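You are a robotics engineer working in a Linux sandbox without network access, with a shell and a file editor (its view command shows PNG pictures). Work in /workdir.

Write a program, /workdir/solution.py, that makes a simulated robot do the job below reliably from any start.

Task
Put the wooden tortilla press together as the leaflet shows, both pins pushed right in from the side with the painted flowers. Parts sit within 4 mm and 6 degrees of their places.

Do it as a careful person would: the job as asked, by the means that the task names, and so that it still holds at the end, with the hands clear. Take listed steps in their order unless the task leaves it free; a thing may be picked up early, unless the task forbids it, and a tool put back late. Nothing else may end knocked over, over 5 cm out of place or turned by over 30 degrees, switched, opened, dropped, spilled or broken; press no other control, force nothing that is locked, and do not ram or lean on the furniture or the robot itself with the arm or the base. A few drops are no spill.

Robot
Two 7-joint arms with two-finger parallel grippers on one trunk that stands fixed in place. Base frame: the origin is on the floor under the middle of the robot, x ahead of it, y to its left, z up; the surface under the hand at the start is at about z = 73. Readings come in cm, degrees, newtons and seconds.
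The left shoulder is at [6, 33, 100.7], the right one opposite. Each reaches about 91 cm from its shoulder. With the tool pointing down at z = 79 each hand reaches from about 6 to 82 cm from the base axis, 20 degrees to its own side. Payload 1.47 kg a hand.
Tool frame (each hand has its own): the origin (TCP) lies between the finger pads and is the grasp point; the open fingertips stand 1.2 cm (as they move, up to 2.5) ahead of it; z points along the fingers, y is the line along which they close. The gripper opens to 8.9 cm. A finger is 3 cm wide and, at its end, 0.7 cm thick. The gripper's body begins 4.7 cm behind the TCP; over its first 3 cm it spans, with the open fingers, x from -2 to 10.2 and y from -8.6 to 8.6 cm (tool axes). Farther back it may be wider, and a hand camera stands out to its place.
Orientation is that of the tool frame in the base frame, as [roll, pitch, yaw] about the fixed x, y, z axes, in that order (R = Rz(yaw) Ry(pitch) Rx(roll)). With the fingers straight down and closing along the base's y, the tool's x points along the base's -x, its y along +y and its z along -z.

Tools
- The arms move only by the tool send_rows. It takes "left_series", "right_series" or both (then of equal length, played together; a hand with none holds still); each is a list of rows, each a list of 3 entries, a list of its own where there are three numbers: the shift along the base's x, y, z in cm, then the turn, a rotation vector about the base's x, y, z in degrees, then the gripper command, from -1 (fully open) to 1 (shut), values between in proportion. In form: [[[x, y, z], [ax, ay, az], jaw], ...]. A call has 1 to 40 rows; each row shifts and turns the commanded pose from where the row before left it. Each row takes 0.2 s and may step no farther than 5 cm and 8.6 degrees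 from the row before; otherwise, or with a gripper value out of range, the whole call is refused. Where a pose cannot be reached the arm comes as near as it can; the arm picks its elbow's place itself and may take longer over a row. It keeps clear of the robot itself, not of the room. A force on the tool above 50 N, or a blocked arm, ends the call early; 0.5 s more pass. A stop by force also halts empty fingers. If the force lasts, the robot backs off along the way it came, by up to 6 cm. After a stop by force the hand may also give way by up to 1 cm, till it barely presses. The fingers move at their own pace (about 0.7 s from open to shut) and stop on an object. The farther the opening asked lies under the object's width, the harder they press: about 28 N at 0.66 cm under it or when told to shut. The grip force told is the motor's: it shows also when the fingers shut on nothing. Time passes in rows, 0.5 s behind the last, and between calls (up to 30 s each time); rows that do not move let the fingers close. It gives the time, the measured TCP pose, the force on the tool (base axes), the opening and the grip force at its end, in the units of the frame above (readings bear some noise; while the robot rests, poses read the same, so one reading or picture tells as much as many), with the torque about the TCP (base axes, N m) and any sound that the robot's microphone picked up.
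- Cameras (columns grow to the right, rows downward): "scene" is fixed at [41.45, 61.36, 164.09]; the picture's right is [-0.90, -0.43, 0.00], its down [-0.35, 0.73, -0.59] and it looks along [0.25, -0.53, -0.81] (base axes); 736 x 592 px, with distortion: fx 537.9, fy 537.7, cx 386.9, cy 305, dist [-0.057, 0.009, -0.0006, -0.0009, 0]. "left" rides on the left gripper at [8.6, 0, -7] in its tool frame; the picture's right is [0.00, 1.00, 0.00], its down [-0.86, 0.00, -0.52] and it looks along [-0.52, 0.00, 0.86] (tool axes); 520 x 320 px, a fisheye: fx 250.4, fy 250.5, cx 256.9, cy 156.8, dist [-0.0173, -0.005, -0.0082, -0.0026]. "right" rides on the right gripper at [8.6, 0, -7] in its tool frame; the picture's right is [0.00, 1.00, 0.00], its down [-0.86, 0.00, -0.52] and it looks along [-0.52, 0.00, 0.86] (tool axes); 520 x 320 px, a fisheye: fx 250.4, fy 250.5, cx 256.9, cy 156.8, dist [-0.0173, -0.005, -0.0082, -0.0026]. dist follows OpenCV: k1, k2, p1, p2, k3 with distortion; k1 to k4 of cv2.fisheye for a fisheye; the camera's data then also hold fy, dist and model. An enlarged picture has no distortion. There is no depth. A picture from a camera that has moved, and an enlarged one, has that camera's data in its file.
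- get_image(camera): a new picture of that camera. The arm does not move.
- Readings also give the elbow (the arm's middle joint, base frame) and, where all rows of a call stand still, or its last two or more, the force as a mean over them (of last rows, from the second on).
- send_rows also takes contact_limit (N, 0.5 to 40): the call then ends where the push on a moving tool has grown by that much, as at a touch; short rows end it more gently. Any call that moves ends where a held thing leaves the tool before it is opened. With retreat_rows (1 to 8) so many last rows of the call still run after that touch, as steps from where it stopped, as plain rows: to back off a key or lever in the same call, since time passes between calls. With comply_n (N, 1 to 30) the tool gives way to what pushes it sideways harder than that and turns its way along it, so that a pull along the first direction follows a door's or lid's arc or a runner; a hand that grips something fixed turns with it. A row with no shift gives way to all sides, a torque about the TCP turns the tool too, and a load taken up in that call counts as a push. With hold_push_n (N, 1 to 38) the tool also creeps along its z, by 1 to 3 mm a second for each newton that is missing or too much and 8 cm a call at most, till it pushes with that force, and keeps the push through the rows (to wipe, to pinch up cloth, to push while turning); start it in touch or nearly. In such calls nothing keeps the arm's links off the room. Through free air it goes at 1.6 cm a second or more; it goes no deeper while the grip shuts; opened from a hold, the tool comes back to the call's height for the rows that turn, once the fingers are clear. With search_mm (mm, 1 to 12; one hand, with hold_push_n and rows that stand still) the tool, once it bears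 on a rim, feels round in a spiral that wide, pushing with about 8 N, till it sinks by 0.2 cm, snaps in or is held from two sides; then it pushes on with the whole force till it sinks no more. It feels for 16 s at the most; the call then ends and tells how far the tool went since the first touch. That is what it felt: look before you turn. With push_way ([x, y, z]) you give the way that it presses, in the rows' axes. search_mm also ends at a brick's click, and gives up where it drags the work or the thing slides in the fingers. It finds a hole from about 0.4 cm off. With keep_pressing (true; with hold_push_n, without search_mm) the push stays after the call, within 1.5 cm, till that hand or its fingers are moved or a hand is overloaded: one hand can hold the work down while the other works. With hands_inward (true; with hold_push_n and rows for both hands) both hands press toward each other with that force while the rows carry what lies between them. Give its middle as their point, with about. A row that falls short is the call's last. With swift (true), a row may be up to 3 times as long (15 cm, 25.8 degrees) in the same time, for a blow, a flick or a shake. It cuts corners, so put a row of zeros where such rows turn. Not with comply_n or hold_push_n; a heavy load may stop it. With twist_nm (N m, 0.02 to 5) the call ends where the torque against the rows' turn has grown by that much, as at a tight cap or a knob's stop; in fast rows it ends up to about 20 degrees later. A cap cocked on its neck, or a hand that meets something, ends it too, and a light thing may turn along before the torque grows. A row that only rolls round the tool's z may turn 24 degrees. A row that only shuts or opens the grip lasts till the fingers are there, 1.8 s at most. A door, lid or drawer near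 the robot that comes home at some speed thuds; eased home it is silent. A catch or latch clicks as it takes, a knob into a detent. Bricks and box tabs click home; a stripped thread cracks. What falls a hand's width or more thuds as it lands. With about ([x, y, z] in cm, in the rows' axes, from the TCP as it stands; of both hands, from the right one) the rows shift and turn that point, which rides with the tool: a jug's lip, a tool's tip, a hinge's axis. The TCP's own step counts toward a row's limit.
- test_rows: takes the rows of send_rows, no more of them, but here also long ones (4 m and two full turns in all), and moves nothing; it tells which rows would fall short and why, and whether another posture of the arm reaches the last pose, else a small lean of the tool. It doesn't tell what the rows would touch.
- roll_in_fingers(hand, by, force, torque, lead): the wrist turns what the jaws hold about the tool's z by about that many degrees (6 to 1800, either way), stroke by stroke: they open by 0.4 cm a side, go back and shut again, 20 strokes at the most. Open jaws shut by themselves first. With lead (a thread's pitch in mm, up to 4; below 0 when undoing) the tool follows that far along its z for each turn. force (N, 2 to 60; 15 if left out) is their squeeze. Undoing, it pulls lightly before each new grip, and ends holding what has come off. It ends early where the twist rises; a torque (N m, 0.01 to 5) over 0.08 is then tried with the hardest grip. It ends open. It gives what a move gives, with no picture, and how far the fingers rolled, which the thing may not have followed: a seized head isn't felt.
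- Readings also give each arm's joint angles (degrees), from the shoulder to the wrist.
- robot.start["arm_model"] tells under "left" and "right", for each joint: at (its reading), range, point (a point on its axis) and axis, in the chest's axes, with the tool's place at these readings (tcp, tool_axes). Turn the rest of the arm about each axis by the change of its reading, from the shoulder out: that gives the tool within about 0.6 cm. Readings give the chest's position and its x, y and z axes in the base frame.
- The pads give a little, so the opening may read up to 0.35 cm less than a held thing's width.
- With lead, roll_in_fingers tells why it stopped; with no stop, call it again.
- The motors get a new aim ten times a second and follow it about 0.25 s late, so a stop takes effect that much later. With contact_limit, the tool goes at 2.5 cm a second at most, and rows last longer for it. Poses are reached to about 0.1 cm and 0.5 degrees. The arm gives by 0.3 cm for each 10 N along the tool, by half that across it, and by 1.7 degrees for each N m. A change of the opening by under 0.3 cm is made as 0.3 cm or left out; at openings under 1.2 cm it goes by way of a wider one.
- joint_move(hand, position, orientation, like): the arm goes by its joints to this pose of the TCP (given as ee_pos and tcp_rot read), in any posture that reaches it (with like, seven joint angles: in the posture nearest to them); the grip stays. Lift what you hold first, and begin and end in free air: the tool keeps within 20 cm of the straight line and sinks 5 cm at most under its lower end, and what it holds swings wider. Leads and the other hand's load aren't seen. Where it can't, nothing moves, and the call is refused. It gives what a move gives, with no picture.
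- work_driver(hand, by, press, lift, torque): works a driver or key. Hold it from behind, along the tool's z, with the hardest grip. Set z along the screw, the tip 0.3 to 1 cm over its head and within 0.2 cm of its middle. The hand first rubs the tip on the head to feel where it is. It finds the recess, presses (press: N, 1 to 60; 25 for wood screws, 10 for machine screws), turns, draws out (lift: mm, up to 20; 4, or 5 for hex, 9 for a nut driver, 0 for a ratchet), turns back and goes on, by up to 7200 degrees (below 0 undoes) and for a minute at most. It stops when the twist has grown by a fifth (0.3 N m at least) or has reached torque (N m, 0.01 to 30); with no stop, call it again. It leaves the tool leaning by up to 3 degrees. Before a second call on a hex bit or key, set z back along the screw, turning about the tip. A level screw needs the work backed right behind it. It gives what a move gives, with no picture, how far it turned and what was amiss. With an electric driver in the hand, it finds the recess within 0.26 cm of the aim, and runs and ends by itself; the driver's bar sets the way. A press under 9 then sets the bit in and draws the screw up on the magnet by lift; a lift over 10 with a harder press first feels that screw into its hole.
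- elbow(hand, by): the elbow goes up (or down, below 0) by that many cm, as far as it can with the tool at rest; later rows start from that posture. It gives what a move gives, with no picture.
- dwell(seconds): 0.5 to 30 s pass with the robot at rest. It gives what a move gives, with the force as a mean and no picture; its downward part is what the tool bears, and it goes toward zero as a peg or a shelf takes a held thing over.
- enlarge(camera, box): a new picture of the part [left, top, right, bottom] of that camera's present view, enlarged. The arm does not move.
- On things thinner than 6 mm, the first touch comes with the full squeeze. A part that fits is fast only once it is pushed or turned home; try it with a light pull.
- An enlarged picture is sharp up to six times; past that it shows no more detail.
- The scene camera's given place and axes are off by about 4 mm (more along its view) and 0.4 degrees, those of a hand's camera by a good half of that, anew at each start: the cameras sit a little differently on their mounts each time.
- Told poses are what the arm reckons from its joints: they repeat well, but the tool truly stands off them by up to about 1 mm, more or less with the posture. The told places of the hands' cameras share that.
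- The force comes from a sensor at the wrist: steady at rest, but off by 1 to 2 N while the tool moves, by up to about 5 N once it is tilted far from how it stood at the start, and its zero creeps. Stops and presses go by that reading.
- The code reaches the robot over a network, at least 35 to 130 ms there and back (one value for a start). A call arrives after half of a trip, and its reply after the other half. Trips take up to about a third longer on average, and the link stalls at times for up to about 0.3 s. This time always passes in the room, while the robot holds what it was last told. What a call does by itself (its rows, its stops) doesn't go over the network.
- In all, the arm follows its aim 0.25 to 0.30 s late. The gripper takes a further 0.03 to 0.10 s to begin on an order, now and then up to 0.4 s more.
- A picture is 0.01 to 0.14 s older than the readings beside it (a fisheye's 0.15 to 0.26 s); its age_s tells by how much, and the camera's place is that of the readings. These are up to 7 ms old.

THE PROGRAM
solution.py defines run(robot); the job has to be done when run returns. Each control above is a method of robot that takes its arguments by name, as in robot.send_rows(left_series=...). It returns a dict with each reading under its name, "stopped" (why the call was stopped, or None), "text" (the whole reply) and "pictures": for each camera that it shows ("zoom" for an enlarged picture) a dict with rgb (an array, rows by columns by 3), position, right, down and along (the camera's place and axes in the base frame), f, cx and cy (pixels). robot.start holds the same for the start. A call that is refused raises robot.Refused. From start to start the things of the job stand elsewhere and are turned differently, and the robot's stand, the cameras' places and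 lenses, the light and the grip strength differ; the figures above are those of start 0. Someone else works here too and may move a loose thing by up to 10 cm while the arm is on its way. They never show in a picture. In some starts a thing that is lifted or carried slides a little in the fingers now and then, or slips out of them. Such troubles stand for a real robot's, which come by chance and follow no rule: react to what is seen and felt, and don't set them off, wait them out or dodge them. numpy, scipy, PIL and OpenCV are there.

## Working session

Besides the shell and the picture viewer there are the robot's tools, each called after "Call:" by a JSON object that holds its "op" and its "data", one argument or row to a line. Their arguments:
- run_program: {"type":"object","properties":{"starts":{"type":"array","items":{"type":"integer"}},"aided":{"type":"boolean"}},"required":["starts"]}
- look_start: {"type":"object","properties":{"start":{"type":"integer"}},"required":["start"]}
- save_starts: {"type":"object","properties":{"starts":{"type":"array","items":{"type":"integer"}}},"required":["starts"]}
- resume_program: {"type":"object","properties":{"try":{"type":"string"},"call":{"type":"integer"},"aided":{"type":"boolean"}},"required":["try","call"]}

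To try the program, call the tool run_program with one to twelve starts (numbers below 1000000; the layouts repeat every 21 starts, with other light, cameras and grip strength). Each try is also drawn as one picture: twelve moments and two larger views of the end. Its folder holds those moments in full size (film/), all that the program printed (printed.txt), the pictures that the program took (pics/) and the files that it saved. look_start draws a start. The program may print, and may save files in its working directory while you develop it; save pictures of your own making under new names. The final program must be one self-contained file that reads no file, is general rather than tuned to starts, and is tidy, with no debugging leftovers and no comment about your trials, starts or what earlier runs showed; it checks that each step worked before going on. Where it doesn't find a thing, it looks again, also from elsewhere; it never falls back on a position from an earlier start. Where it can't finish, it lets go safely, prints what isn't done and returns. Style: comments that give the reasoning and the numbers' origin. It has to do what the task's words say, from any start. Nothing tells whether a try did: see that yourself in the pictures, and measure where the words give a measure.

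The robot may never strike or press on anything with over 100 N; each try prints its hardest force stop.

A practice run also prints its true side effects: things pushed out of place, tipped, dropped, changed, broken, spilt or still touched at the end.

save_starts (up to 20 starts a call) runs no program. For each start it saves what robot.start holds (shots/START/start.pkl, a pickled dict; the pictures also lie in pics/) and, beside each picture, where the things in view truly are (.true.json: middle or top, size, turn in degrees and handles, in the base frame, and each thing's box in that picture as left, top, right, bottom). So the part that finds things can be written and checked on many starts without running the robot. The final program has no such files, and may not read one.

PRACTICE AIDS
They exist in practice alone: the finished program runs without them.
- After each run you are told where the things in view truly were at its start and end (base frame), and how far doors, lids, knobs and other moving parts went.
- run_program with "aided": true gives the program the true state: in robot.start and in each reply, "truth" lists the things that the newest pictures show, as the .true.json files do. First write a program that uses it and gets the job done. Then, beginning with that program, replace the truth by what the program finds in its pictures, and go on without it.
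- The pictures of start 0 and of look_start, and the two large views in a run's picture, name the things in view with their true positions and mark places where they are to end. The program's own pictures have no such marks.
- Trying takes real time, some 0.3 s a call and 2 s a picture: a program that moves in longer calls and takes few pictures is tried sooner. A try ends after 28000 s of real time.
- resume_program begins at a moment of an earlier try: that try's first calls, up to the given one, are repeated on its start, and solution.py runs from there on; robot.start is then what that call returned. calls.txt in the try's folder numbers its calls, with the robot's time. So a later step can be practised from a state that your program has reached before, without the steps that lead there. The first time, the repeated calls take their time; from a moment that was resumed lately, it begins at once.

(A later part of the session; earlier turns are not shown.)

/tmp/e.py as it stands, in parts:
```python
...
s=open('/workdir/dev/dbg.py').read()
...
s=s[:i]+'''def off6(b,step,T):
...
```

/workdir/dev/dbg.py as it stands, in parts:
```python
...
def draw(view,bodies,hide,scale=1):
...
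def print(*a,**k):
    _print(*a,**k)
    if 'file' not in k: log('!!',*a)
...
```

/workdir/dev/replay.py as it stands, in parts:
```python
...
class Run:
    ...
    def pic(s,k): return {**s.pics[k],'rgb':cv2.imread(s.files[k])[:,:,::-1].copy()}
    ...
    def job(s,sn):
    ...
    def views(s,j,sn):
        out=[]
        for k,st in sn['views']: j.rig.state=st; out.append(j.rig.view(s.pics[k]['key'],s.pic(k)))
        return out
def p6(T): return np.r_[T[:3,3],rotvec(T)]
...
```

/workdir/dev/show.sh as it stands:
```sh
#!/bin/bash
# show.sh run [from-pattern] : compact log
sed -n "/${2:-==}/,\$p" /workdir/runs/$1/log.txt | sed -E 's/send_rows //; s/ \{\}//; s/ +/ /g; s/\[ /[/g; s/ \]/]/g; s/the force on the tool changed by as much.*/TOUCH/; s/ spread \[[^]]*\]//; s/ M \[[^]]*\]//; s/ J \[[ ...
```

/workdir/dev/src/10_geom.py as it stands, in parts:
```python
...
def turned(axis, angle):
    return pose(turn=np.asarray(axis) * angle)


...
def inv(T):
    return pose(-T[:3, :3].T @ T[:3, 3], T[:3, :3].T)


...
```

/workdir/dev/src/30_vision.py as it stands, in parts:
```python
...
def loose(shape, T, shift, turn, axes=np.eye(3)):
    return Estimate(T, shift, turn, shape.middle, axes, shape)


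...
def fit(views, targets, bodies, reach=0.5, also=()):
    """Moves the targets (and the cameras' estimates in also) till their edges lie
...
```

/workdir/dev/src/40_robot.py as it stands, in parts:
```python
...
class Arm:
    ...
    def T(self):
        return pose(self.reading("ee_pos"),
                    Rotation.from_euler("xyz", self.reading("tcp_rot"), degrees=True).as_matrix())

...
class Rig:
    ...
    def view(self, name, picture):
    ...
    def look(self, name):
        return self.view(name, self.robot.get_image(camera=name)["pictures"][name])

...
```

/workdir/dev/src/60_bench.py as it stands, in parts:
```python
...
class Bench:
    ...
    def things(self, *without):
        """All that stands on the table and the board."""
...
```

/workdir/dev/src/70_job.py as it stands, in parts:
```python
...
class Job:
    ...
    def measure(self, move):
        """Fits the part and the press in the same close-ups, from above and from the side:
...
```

```bash
cd /workdir; dev/show.sh 017_start5 "== far short" 190 | grep -v "^ #.*[0-9] $\|confirm\|mounts" | grep -v "^ \(short\|tall\|pin\|lever\|plate\)" | sed "s/{'contact_limit': \([0-9.]*\)}/c\1/; s/STOP stopped in row/STOP/; s/([a-z]* hand)//" | cut -c1-175 | head -75
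```

```text
== far short post: short post right cost 2.2 w1.8 from [67.75 -20.23 79.88] to [68.15 11.07 80.8] final tilt 30
 picked slip [0.01 0.04 -0.11 0.3 -0.27 -0.07]
 meas d004 sup 0.94/42 base 0.87 slip [-0.16 -0.13 0.15 0.34 0.32 -0.5] off [-0.36 -0.26 5.41 -0.01 -0.73 0.24] err [0.13 -0. -0.01]
 meas d005 sup 0.82/43 base 0.83 slip [-0.4 -0.11 0.31 1.39 1.31 0.5] off [-0.31 0.07 3.06 0.41 -1.09 -1.12] err [0.14 0.24 -0.03]
 meas d006 sup 0.81/43 base 0.83 slip [-0.42 -0.12 0.33 1.5 1.34 1.] off [0. 0.06 3.06 0.05 -0.02 -1.01] err [0.11 -0.02 -0.05]
 #70 t139 r n10 c8 at [68.32 10.08 83.92] F [1.8 2.2 0.4] w 1.79 STOP 5 : TOUCH
 meas d007 sup 0.85/43 base 0.84 slip [-0.37 -0.14 0.34 1.87 0.82 1.4] off [0.04 -0.01 4. -0.12 0.49 -0.41] err [0.16 0.24 -0.14]
 meas d008 sup 0.83/43 base 0.83 slip [-0.39 -0.14 0.29 1.99 0.78 1.62] off [-0.04 0.12 3.09 0.07 0.14 -0.08] err [0.17 -0. -0.01]
 meas d009 sup 0.83/43 base 0.83 slip [-0.38 -0.15 0.32 2.05 0.92 1.59] off [0.03 -0.06 3.06 0.14 0. -0.08] err [0.02 -0.06 -0.05]
 meas d010 sup 0.81/43 base 0.83 slip [-0.39 -0.16 0.31 2.01 0.82 1.7] off [-0.03 0.05 3.11 -0.36 -0.24 -0.22] err [0.11 -0.01 -0.01]
 #88 t158 r n10 c8 at [68.27 10.06 84.01] F [0.8 2.2 0.3] w 1.79 STOP 4 : TOUCH
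 meas d011 sup 0.89/43 base 0.84 slip [-0.37 -0.13 0.32 1.96 0.69 1.61] off [-0.02 0.01 4. 0.36 0.03 0.09] err [0.19 0.28 -0.12]
 meas d012 sup 0.85/43 base 0.81 slip [-0.35 -0.11 0.34 1.93 0.64 1.59] off [-0.01 0.04 3.09 -0.36 0.18 0.] err [0.06 -0.03 -0.06]
 #98 t171 r n10 c11 at [68.3 10.07 83.96] F [0.5 2.3 0.6] w 1.79 STOP 6 : TOUCH
 meas d013 sup 0.86/43 base 0.85 slip [-0.37 -0.15 0.33 1.86 -0.17 1.5] off [-0. -0. 3.96 0.23 0.48 0.39] err [0.17 0.28 -0.16]
 meas d014 sup 0.83/43 base 0.84 slip [-0.36 -0.11 0.34 1.87 -0.17 1.45] off [-0.02 0.02 3.1 -0.1 0.19 -0.19] err [0.07 0.01 -0.02]
 #108 t185 r n10 c14 at [68.31 10.08 83.93] F [0.1 1.7 1.3] w 1.79 STOP 7 : TOUCH
!! Trying again: the far short post doesn't go in.
 #114 t194 r n14 c4 at [65.57 -1.13 84.24] F [0. -0.4 0.4] w 1.79 STOP 14 : TOUCH
== far short post: short post left cost 0.1 w1.8 from [65.69 -0.11 83.15] to [68.35 11.08 80.73] final tilt 10
 picked slip [-0.02 -0.17 -0.09 -0.48 1.89 -0.2]
 meas d016 sup 0.92/42 base 0.73 slip [0.06 -0.15 -0.18 -0.44 0.29 -0.17] off [-0.13 0.3 5.57 0.27 -1.48 0.03] err [-0.09 -0. 0.21]
 meas d017 sup 0.92/42 base 0.69 slip [0.06 -0.15 -0.21 -0.36 0.41 0.03] off [-0. -0.01 3.04 -0.12 0.22 -0.36] err [-0.1 0.02 0.21]
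 meas d018 sup 0.92/37 base 0.69 left 0.07 off [-0.03 0.06 0.09 -0.21 0.25 0.46] err [-0.17 0.05 0.1]
== near short post: short post right cost 1.5 w1.8 from [70.16 -32.44 79.88] to [62.98 10.99 80.76] final tilt 20
 picked slip [-0.02 -0.03 -0.1 0.02 0.25 -0.08]
 meas d020 sup 0.90/41 base 0.82 slip [-0.13 -0.17 -0.02 0.05 0.12 -0.13] off [-0.22 -0.17 5.47 0.34 0.18 0.28] err [0.2 -0.02 0.17] [0.02 0.01 0.05]1.0
 meas d021 sup 0.89/41 base 0.81 slip [-0.14 -0.17 -0.02 -0.06 -0.11 -0.38] off [0.02 -0.05 3.07 -0.12 -0.02 -0.03] err [0.2 -0.06 0.1] [0.03 0.02 0.05]0.9
 meas d022 sup 0.90/41 base 0.81 slip [-0.11 -0.18 0. -0.07 -0.25 -0.27] off [-0.04 0.06 3.12 -0.16 0.11 -0.11] err [0.2 -0.01 0.13] [0.02 0.02 0.05]0.9
 meas d023 sup 0.99/38 base 0.80 left 0.07 off [-0. -0.01 0.08 0. -0.09 -0.01] err [0.12 -0.02 0.08] [0.03 0.03 0.06]1.0
== plate: plate left cost 0.7 w3.0 from [56.77 26.23 77.38] to [65.83 11.09 80.75] final tilt 0
 #180 t297 elbow r n0 {'hand': 'right', 'by': 25} at [31.03 -47.91 103.02] F [0.3 0. 0.] w 3.17 right hand out of reach, approached as far as the arm can: row 1
 picked slip [0.2 -0.01 0.02 0.38 0.73 -0.1]
 meas d025 sup 0.73/160 base 0.54 slip [0.14 -0.13 -0.02 0.13 0.34 -0.09] off [-0.2 0.38 5.92 0.4 -0.56 -0.56] err [-0.14 -0.06 0.08] [0.03 0.04 0.]0.6 [-0.04 -0.03 0.08]0.9
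 meas d026 sup 0.74/190 base 0.67 slip [0.18 -0.14 -0.04 -0.03 0.27 -0.11] off [0.04 0.01 3.59 0.29 -0. -0.04] err [-0.15 0.02 0.18] [0.03 0.01 0.12]0.7 [-0.03 -0.03 0.08]0.6
 meas d027 sup 0.72/221 base 0.73 left 0.06 off [0.11 0. -0.01 -0.13 -0.12 0.07] err [-0.14 -0.03 0.1] [0.05 0.03 0.13]0.8 [-0.02 -0.03 0.08]0.9
== plate's pin: pin left cost 1.1 w2.3 from [51.19 -20.33 75.7] to [62.09 11.02 80.76] final tilt 10
!! Trying again: a part has been moved.
 #231 t381 elbow l n0 {'hand': 'left', 'by': 25} at [31.05 47.94 103.04] F [0.3 0. -0.7] w 8.88 left hand out of reach, approached as far as the arm can: row 1
 #247 t410 elbow r n0 {'hand': 'right', 'by': 25} at [66.08 -35.85 96.57] F [-0.2 -0.5 0.] w 8.88 right hand out of reach, approached as far as the arm can: row 1
 #251 t416 elbow r n0 {'hand': 'right', 'by': 25} at [31.08 -47.87 103.03] F [-0.1 -0.3 0.] w 8.88 right hand out of reach, approached as far as the arm can: row 1
== survey 2 base [65.56 -0.27 77.39] -89.7 d030_surv.jpg
== plate's pin: pin left cost 1.1 w2.3 from [51.19 -20.33 75.7] to [62.09 11.02 80.76] final tilt 10
 picked slip [0.04 -0.03 0.12 -0.08 -0.6 -0.57]
 meas d032 sup 0.75/13 base 0.65 slip [-0.03 -0.04 0.12 -0.19 -0.74 -0.97] off [0.01 -10.23 3.15 0.24 0.22 0.84] err [0.16 -0.01 0.11] [-0.13 0.02 0.08]0.3 [-0.15 0.01 0.07]0.
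 meas d033 sup 0.83/13 base 0.53 slip [-0.03 -0.04 0.08 -0.22 -0.85 -1.07] off [0.16 -8.57 -0.11 -0.09 -0.15 0.36] err [0.15 0.02 0.13] [0.05 -0.01 0.05]0.1 [0.05 -0.12 0.08]0
 meas d034 sup 0.82/13 base 0.56 slip [0.04 -0.04 0.26 -0.17 -4.85 -0.76] off [-0.01 -8.58 0.03 3.98 -0.22 -0.51] err [0.19 -0.04 0.29] [0. 0.01 0.06]0.2 [-0.02 -0.07 0.05]0.7
 meas d035 sup 0.72/13 base 0.54 slip [-0.01 -0.04 0.1 -0.27 -0.69 -1.01] off [0.19 -8.86 0.05 -4.08 0.21 0.35] err [-0.01 -0. 0.07] [0.06 0. 0.01]0.1 [0.05 -0.11 0.05]0.8 [0.
 #280 t461 l n31 c8 at [59.78 11.02 82.23] F [0. -0.4 -0.1] w 2.24 STOP 30 : TOUCH
 meas d036 sup 0.89/25 base 0.61 left 0.39 off [-0. -1.47 -0.1 -1.41 1.31 0.24] err [0.01 0.01 -0.06] [-0.05 0.03 0.01]0.5 [-0.04 -0.13 0.]0.7 [0.08 0.15 -0.01]0.6
 meas d037 sup 0.79/18 base 0.67 left 0.39 off [-0. -0.22 -0.03 0.84 -1.98 -0.22] err [-0.04 -0.01 0.32] [0.01 0.01 0.01]0.1 [-0.03 -0.07 -0.05]0.6 [0.08 0.18 -0.13]0.5
== far tall post: tall post right cost 0.4 w1.8 from [76.68 -32.62 82.58] to [68.42 -11.72 83.61] final tilt 10
 picked slip [0.46 -0.14 0.82 -0.32 -3.73 -0.6]
 meas d039 sup 0.76/47 base 0.65 slip [0.63 -0.15 0.75 -0.88 -4.83 -2.05] off [0.11 -0.04 5.79 -0.31 0.23 1.51] err [0.11 -0.06 -0.71]
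 meas d040 sup 0.82/44 base 0.66 slip [0.6 -0.18 0.72 -0.62 -4.88 -2.15] off [-0.08 0.03 3.04 0.08 -0.3 0.28] err [0.14 0.04 -0.72]
 #316 t518 r n9 c8 at [68.36 -11.41 87.04] F [-0.3 -0.2 0.5] w 1.79 STOP 5 : TOUCH
 meas d041 sup 0.82/45 base 0.68 slip [0.64 -0.15 0.69 -0.85 -4.95 -2.53] off [-0.03 -0.03 4.04 -0.22 0.38 0.2] err [0.03 -0.01 0.27]
 meas d042 sup 0.79/44 base 0.66 slip [0.64 -0.14 0.75 -0.79 -4.88 -2.62] off [-0.09 0.08 2.98 -0.24 -0.38 0.29] err [0.14 0.03 0.23]
 #326 t532 r n9 c8 at [68.28 -11.34 87.01] F [-0.1 0.2 0.6] w 1.79 STOP 5 : TOUCH
 meas d043 sup 0.82/45 base 0.66 slip [0.63 -0.15 0.7 -0.91 -4.21 -2.68] off [-0.09 -0.03 4.09 -0.08 -0.68 0.32] err [0.03 -0.01 0.31]
 meas d044 sup 0.80/44 base 0.66 slip [0.58 -0.11 0.69 -0.75 -4.17 -2.61] off [-0.04 0.08 3.1 0.13 -0.05 -0.29] err [0.12 0.01 0.24]
 meas d045 sup 0.84/44 base 0.65 slip [0.63 -0.11 0.72 -0.76 -4.03 -2.44] off [-0.07 0.03 3.05 0.17 -0.2 -0.05] err [0.08 -0.01 0.17]
 #340 t549 r n9 c11 at [68.35 -11.46 87.02] F [-0.2 -0.3 0.5] w 1.79 STOP 6 : TOUCH
 meas d046 sup 0.78/45 base 0.66 slip [0.65 -0.15 0.68 -1.12 -4.19 -2.89] off [-0.05 0.02 4.02 0.02 -0.04 0.48] err [0.09 -0.04 0.13]
 meas d047 sup 0.81/44 base 0.69 slip [0.64 -0.1 0.7 -1.05 -4.31 -2.69] off [-0.04 0.01 3.07 0.11 0.05 -0.2] err [0.07 -0.01 0.19]
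 #350 t563 r n9 c14 at [68.37 -11.41 87.] F [-0.4 -0.3 -0.2] w 1.79 STOP 7 : TOUCH
!! Trying again: the far tall post doesn't go in.
== far tall post: tall post right cost 0.2 w1.8 from [51.21 5.78 82.58] to [68.45 -11.76 83.42] final tilt 0
 picked slip [-0.01 -0.18 -0.1 -0.63 -0.28 -0.08]
 #370 t595 elbow r n0 {'hand': 'right', 'by': 25} at [68.48 -11.84 89.87] F [0. -0.2 -0.4] w 1.79 right hand out of reach, approached as far as the arm can: row 1
 meas d049 sup 0.85/45 base 0.57 slip [-0.28 -0.05 0.07 -0.2 1.48 1.28] off [0.14 0.21 5.11 -0.64 2.39 -1.96] err [-0.09 -0.17 -0.1]
 meas d050 sup 0.97/30 base 0.63 slip [-0.06 -0.02 -0.06 -0.37 0.14 1.1] off [-0.17 -0.09 3.34 0.07 -1.23 0.18] err [-0.04 -0.07 0.02]
 meas d051 sup 0.97/35 base 0.61 slip [0.13 -0. -0.22 -0.46 -0.83 0.52] off [-0.07 -0.05 3.2 0.29 -0.8 0.91] err [0.05 -0.1 -0.02]
 meas d052 sup 0.90/41 base 0.63 left 0.12 off [-0. -0.01 0.01 -0.18 0.15 0.49] err [0.06 -0.05 0.13]
== near tall post: tall post right cost 0.9 w1.8 from [77.82 -13.68 82.58] to [63.49 -11.52 83.53] final tilt 20
```

```bash
cd /workdir; export OMP_NUM_THREADS=1 OPENBLAS_NUM_THREADS=1; grep mounts runs/017_start*/log.txt | cut -c1-220; cat > /tmp/p.py <<'E'
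exec(open('/workdir/dev/replay.py').read())
R=Run('017_start5')
for sn in [s for s in R.snaps if s['kind']=='measure'][:6]:
    j,m=R.job(sn); p0=j.bench.press; e,o=j.measure(m); views,base=j.last
    print(sn['d'],'wob',views[2].wobble.x,'base',p6(j.bench.press@turned(Z,90)),'slip',p6(m.arm.grip@m.grasp.T) if m.arm.load else '')
E
python3 /tmp/p.py
```

```text
runs/017_start3/log.txt:  mounts [-0.53  0.54  0.18 -0.09  0.37  0.01] [ 0.1   0.23 -0.22 -0.08  0.06 -0.03] [ 0.01 -0.04 -0.13 -0.    0.37  0.11]
runs/017_start3/log.txt:  mounts [-0.53  0.54  0.18 -0.09  0.37  0.01] [ 0.1   0.23 -0.22 -0.08  0.06 -0.03] [ 0.01 -0.04 -0.13 -0.    0.37  0.11]
runs/017_start3/log.txt:  mounts [-0.53  0.54  0.18 -0.09  0.37  0.01] [ 0.1   0.23 -0.22 -0.08  0.06 -0.03] [ 0.01 -0.04 -0.13 -0.    0.37  0.11]
runs/017_start5/log.txt:  mounts [ 0.3   0.12  0.13 -0.    0.03  0.07] [-0.12  0.01  0.14  0.09  0.15 -0.25] [-0.09  0.17  0.51 -0.27  0.34 -0.24]
runs/017_start5/log.txt:  mounts [ 0.3   0.12  0.13 -0.    0.03  0.07] [-0.12  0.01  0.14  0.09  0.15 -0.25] [-0.09  0.17  0.51 -0.27  0.34 -0.24]
runs/017_start5/log.txt:  mounts [ 0.3   0.12  0.13 -0.    0.03  0.07] [-0.12  0.01  0.14  0.09  0.15 -0.25] [-0.09  0.17  0.51 -0.27  0.34 -0.24]
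runs/017_start5/log.txt:  mounts [ 0.3   0.12  0.13 -0.    0.03  0.07] [-0.12  0.01  0.14  0.09  0.15 -0.25] [-0.09  0.17  0.51 -0.27  0.34 -0.24]
runs/017_start5/log.txt:  mounts [ 0.3   0.12  0.13 -0.    0.03  0.07] [-0.12  0.01  0.14  0.09  0.15 -0.25] [-0.09  0.17  0.51 -0.27  0.34 -0.24]
4 wob [-0.    0.08  0.2   0.08  0.12  0.4 ] base [65.94 -0.21 77.27  0.31  0.05  0.28] slip [-0.16 -0.13  0.15  0.34  0.32 -0.5 ]
5 wob [ 0.23  0.13 -0.31  0.12  0.02  0.28] base [65.92 -0.21 77.27  0.38 -0.02  0.3 ] slip [-0.4  -0.11  0.31  1.39  1.31  0.5 ]
6 wob [ 0.22  0.1  -0.33  0.12  0.04  0.29] base [65.92 -0.2  77.26  0.37 -0.05  0.31] slip [-0.42 -0.12  0.33  1.5   1.34  1.  ]
7 wob [ 0.23  0.15 -0.3   0.16  0.04  0.23] base [65.94 -0.23 77.24  0.37  0.03  0.37] slip [-0.37 -0.14  0.34  1.87  0.82  1.4 ]
8 wob [ 0.22  0.14 -0.31  0.14  0.02  0.29] base [65.92 -0.23 77.27  0.37 -0.04  0.33] slip [-0.39 -0.14  0.29  1.99  0.78  1.62]
9 wob [ 0.24  0.12 -0.3   0.14  0.03  0.28] base [65.95 -0.22 77.26  0.37 -0.04  0.34] slip [-0.38 -0.15  0.32  2.05  0.92  1.59]
```

```bash
cd /workdir; python3 -c "
import cv2,numpy as np
a=cv2.imread('runs/017_start5/d008_meas.jpg'); 
cv2.imwrite('/tmp/a.png',cv2.resize(a[:,520:],None,fx=1.8,fy=1.8,interpolation=cv2.INTER_CUBIC))
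"; grep -n "#6[0-9] \|#70 \|#71 " runs/017_start5/log.txt | cut -c1-250
```

```text
44:   #61 t126 send_rows r n5 {'contact_limit': 6.0} at [68.3  10.28 84.93] F [-0.2 -0.1  0. ] M [-0.02 -0.02 -0.03] w 1.79 J [ 16  61  24  55   9  53 111]  
46:   #65 t129 send_rows r n5 {'contact_limit': 6.0} at [68.29  9.93 84.9 ] F [-0.1 -0.2 -0.1] M [ 0.   -0.01 -0.03] w 1.79 J [ 14  61  27  56   7  53 111]  
48:   #69 t137 send_rows r n33 {'contact_limit': 8} at [68.24 10.06 84.07] F [-0.6  1.1  3.3] M [ 0.11  0.07 -0.04] w 1.79 J [ 14  62  27  55   7  53 109]  
49:   #70 t139 send_rows r n10 {'contact_limit': 8} at [68.32 10.08 83.92] F [1.8 2.2 0.4] M [ 0.15 -0.14 -0.1 ] w 1.79 J [ 14  62  27  55   8  53 110] STOP stopped in row 5 (right hand): the force on the tool changed by as much as was asked; the com
50:   #71 t140 send_rows r n5 {} at [68.25  9.89 85.84] F [ 0.  -0.2 -0.4] M [ 0.02  0.01 -0.02] w 1.79 J [ 14  61  27  54   8  56 110]  
```

View /tmp/a.png

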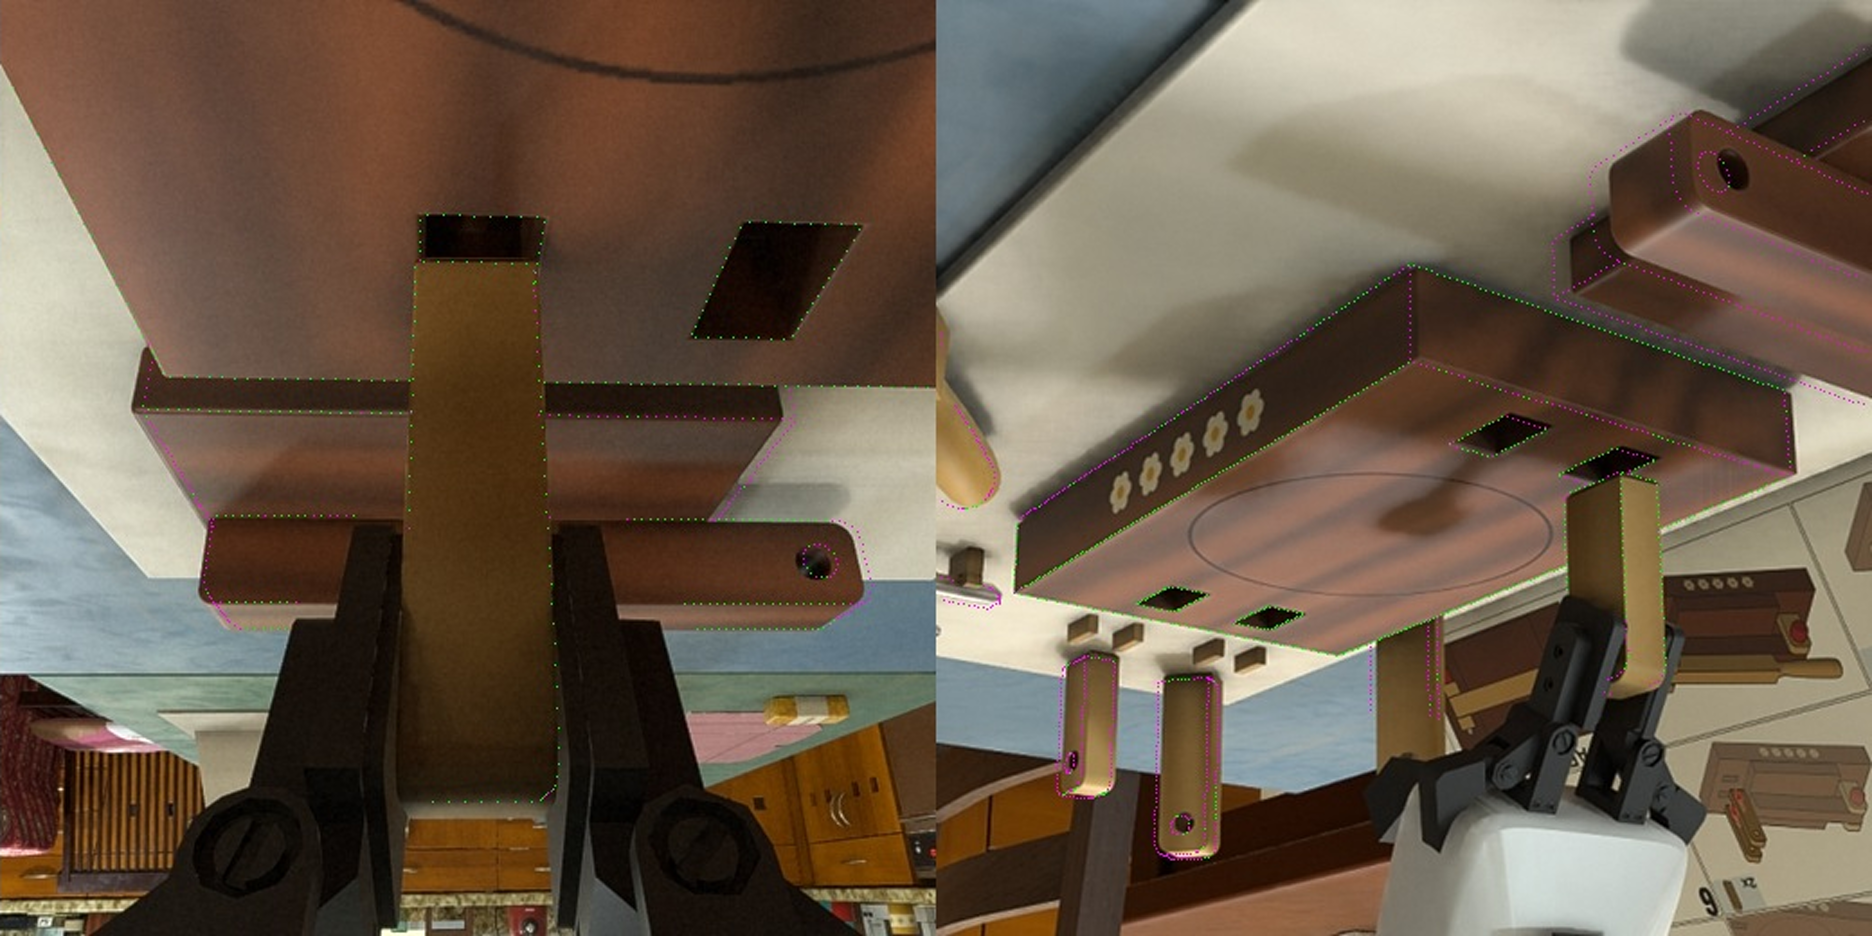

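```bash
cd /workdir; export OMP_NUM_THREADS=1 OPENBLAS_NUM_THREADS=1; cat > /tmp/p.py <<'E'
exec(open('/workdir/dev/replay.py').read())
R=Run('017_start5'); ims=[]
for sn in [s for s in R.snaps if s['kind']=='measure' and s['d'] in (4,16,20)]:
    j,m=R.job(sn); arm=m.arm; arm.grip=inv(m.grasp.T); j.bench.things()
    R.k+=1; views=[j.rig.look(arm.name),j.rig.view(arm.name,R.pic(R.k))]
    v=views[1]; v.robot_bodies=[]
    im=draw(v,[(m.part.shape,m.part.T),(v.pads.shape,v.pads.T)],[(m.part.shape,m.part.T)],2); ims.append(im[:,200:840])
    for vs in ([views[0]],[views[1]]):
        e=loose(m.part.shape,m.part.T,.3,2); fit(vs,[e],[],.3); print(sn['d'],p6(inv(arm.T)@e.T@m.grasp.T),e.spread,e.support)
cv2.imwrite('/tmp/a.png',np.hstack(ims))
E
python3 /tmp/p.py
```

```text
4 [-0.02 -0.16  0.1   0.11 -1.03 -0.54] [0.04 0.05 0.02 1.46 0.21 1.45] 0.9652766949327443
4 [ 0.12 -0.14  0.05  0.08 -3.18 -0.64] [0.02 0.02 0.01 0.67 0.09 0.76] 0.9152864464560295
16 [ 0.03 -0.19 -0.13 -0.26  0.91  0.59] [0.02 0.06 0.04 0.95 0.23 0.95] 0.9455570476602859
16 [ 0.06 -0.14 -0.17 -0.54  0.25 -0.71] [0.01 0.02 0.01 0.32 0.08 0.3 ] 0.99540569325117
20 [ 0.42 -0.17  0.51 -0.82 -6.64 -2.71] [0.02 0.07 0.04 0.93 0.24 0.98] 0.972937569410726
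20 [ 0.5  -0.16  0.5  -0.29 -8.1  -1.36] [0.01 0.03 0.01 0.35 0.11 0.38] 0.8991138930408668
```

View /tmp/a.png

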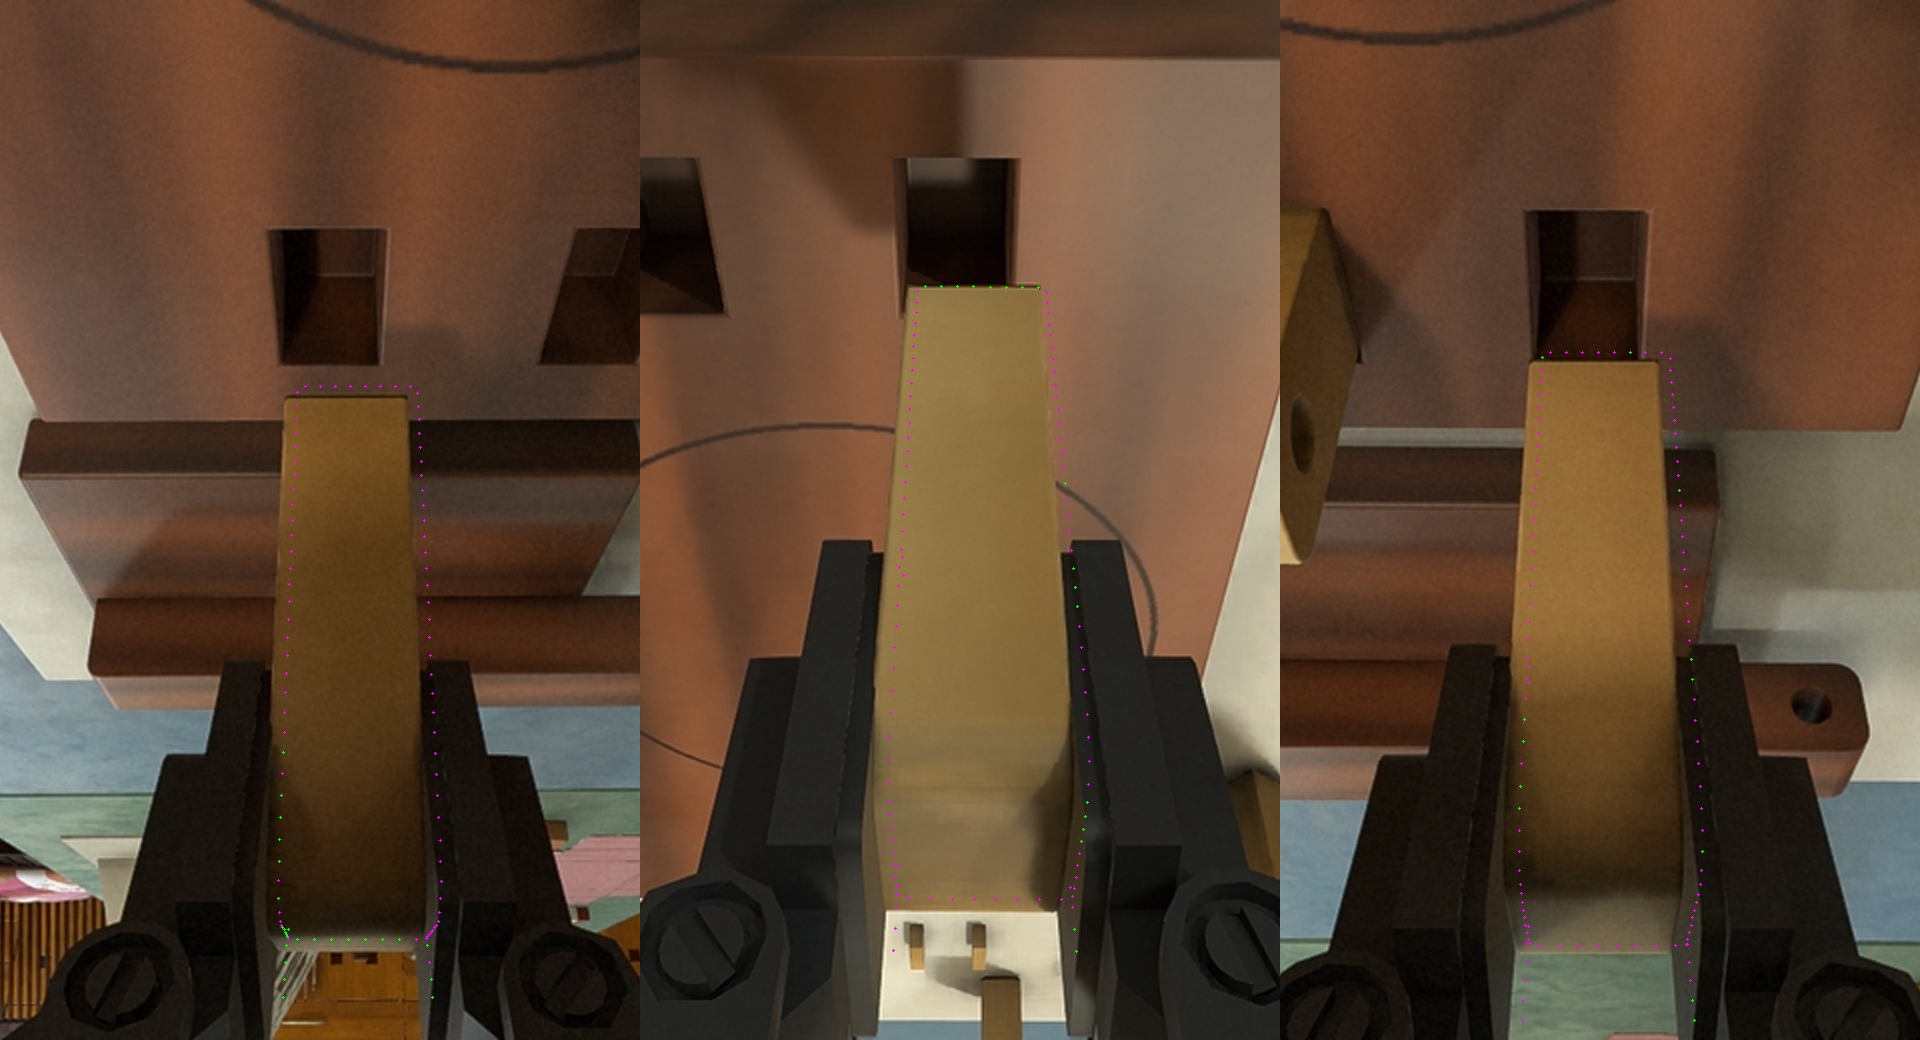

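```bash
cd /workdir; cat > dev/brief.sh <<'E'
#!/bin/bash
# brief.sh run from to width
/workdir/dev/show.sh $1 "${2:-== far short}" 400 | sed "/${3:-zzzz}/q" | grep -v "^ #.*[0-9] $\|confirm\|mounts\| elbow " | grep -v "^ \(short\|tall\|pin\|lever\|plate\) [a-z]* *\[" | sed "s/{'contact_limit': \([0-9.]*\)}/c\1/; s/STOP stopped in row/STOP/; s/([a-z]* hand)//; s/ err .*//; s/; the commanded.*//; s/ meas / /" | cut -c1-${4:-170}
E
chmod +x dev/brief.sh; dev/brief.sh 017_start5 "== near tall" | head -70
```

```text
== near tall post: tall post right cost 0.9 w1.8 from [77.82 -13.68 82.58] to [63.49 -11.52 83.53] final tilt 20
 picked slip [0.31 -0.12 0.41 0.05 -3.76 -0.46]
 d054 sup 0.95/48 base 0.55 slip [0.18 -0. -0.01 0.17 -1.68 -0.11] off [0.28 0.05 5.98 0.24 2.04 -0.43]
 d055 sup 0.97/45 base 0.54 slip [0.1 0.03 -0.15 0.32 -0.56 0.09] off [0. -0.06 3.27 -0.12 1.5 -0.01]
 d056 sup 0.97/44 base 0.56 slip [0.05 0.02 -0.14 0.46 -0.3 0.27] off [0.01 0.01 3.14 -0.21 0.08 -0.22]
 d057 sup 0.96/48 base 0.48 left 0.12 off [0.03 -0.01 0.06 0.15 0.05 0.38]
== lever: lever right cost 0.4 w3.0 from [34.42 14.52 74.57] to [65.94 -11.56 83.41] final tilt 2
 picked slip [0.04 0.02 -0.05 -0.05 0.08 -0.38]
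 d059 sup 0.90/81 base 0.63 slip [0. -0.19 -0.02 0.21 0.78 -0.11] off [-0.13 -0.19 5.86 0.02 -0.88 -0.42]
 d060 sup 0.94/83 base 0.64 slip [0.01 -0.17 -0.04 0.02 0.45 -0.33] off [0.05 0.09 3.52 -0.24 0.35 0.3]
 d061 sup 0.93/83 base 0.62 slip [0.02 -0.19 0.03 -0.05 0.47 -0.32] off [-0. -0.05 3.49 -0.06 0.27 -0.19]
 d062 sup 0.92/113 base 0.68 left 0.04 off [-0.06 0. 0.03 0.06 0.06 -0.31]
== lever's pin: pin left cost 1.4 w2.3 from [51.2 -27.34 75.7] to [62.69 -11.4 83.42] final tilt 20
 picked slip [-0.18 -0.03 0.09 -0.13 -0.01 -0.47]
 d064 sup 0.82/14 base 0.60 slip [-0.15 -0.06 0.07 -0.2 -0.04 -0.76] off [-0.07 -9.97 3.09 -0.13 0.23 0.11]
 d065 sup 0.68/14 base 0.49 slip [-0.34 -0.05 0.18 -0.4 0.81 -1.19] off [-0.09 -8.63 0.11 -1.06 0.11 0.66]
 d066 sup 0.76/10 base 0.55 slip [-0.5 -0.09 -0.79 -0.59 25.63 -0.99] off [-0.02 -9.82 0.1 -24.67 0.4 -0.23]
!! Trying again: the lever's pin has shifted too far in the fingers.
== survey 3 base [66.96 -0.43 77.06] -92.8 d068_surv.jpg
== lever's pin: pin left cost 1.5 w2.3 from [51.21 -27.29 75.7] to [62.98 -11.54 83.16] final tilt 20
 picked slip [-0.16 -0.04 0.05 -0.01 0.12 -0.16]
 d070 sup 0.71/15 base 0.53 slip [-0.23 -0.05 0.1 -0.06 1.39 -0.5] off [0.03 -9.73 2.97 -1.39 -0.08 0.16]
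 d071 sup 0.71/13 base 0.53 slip [-0.1 -0.05 -0.32 -0.28 5.61 -1.06] off [-0.04 -9.19 0.08 -4.44 -0.13 0.91]
!! Trying again: the lever's pin has shifted too far in the fingers.
== survey 4 base [66.97 -0.38 77.08] -92.8 d073_surv.jpg
== lever's pin: pin left cost 1.5 w2.3 from [51.21 -27.36 75.7] to [62.98 -11.48 83.18] final tilt 20
 picked slip [-0.15 0. 0.06 0.28 0.4 0.75]
 d075 sup 0.70/14 base 0.56 slip [-0.27 -0.02 0.09 0.41 1.19 0.75] off [0.05 -9.8 2.85 -0.77 0.23 -0.04]
 d076 sup 0.69/13 base 0.51 slip [-0.1 -0.01 -0.29 0.22 4.72 0.03] off [-0.11 -9.08 0.15 -3.38 -0.23 0.66]
!! Trying again: the lever's pin has shifted too far in the fingers.
== survey 5 base [66.94 -0.39 77.08] -92.7 d078_surv.jpg
== lever's pin: pin left cost 1.6 w2.3 from [51.23 -27.33 75.7] to [62.96 -11.49 83.19] final tilt 20
 picked slip [-0.18 -0.01 -0.04 0.06 0.32 0.12]
 d080 sup 0.77/14 base 0.56 slip [-0.29 -0.01 0.11 0.04 0.06 -0.15] off [0.01 -9.68 2.91 0.6 -0.08 0.47]
 d081 sup 0.89/13 base 0.57 slip [-0.16 -0.01 -0.01 0.07 -0.12 -0.2] off [0.01 -8.62 -0.09 0.33 -0.6 -0.14]
 d082 sup 0.87/25 base 0.50 left -0.10 off [-0.08 -0.17 -0.04 -0.03 -0.63 0.03]
!! The press is together.
cpu 69.811853366
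```

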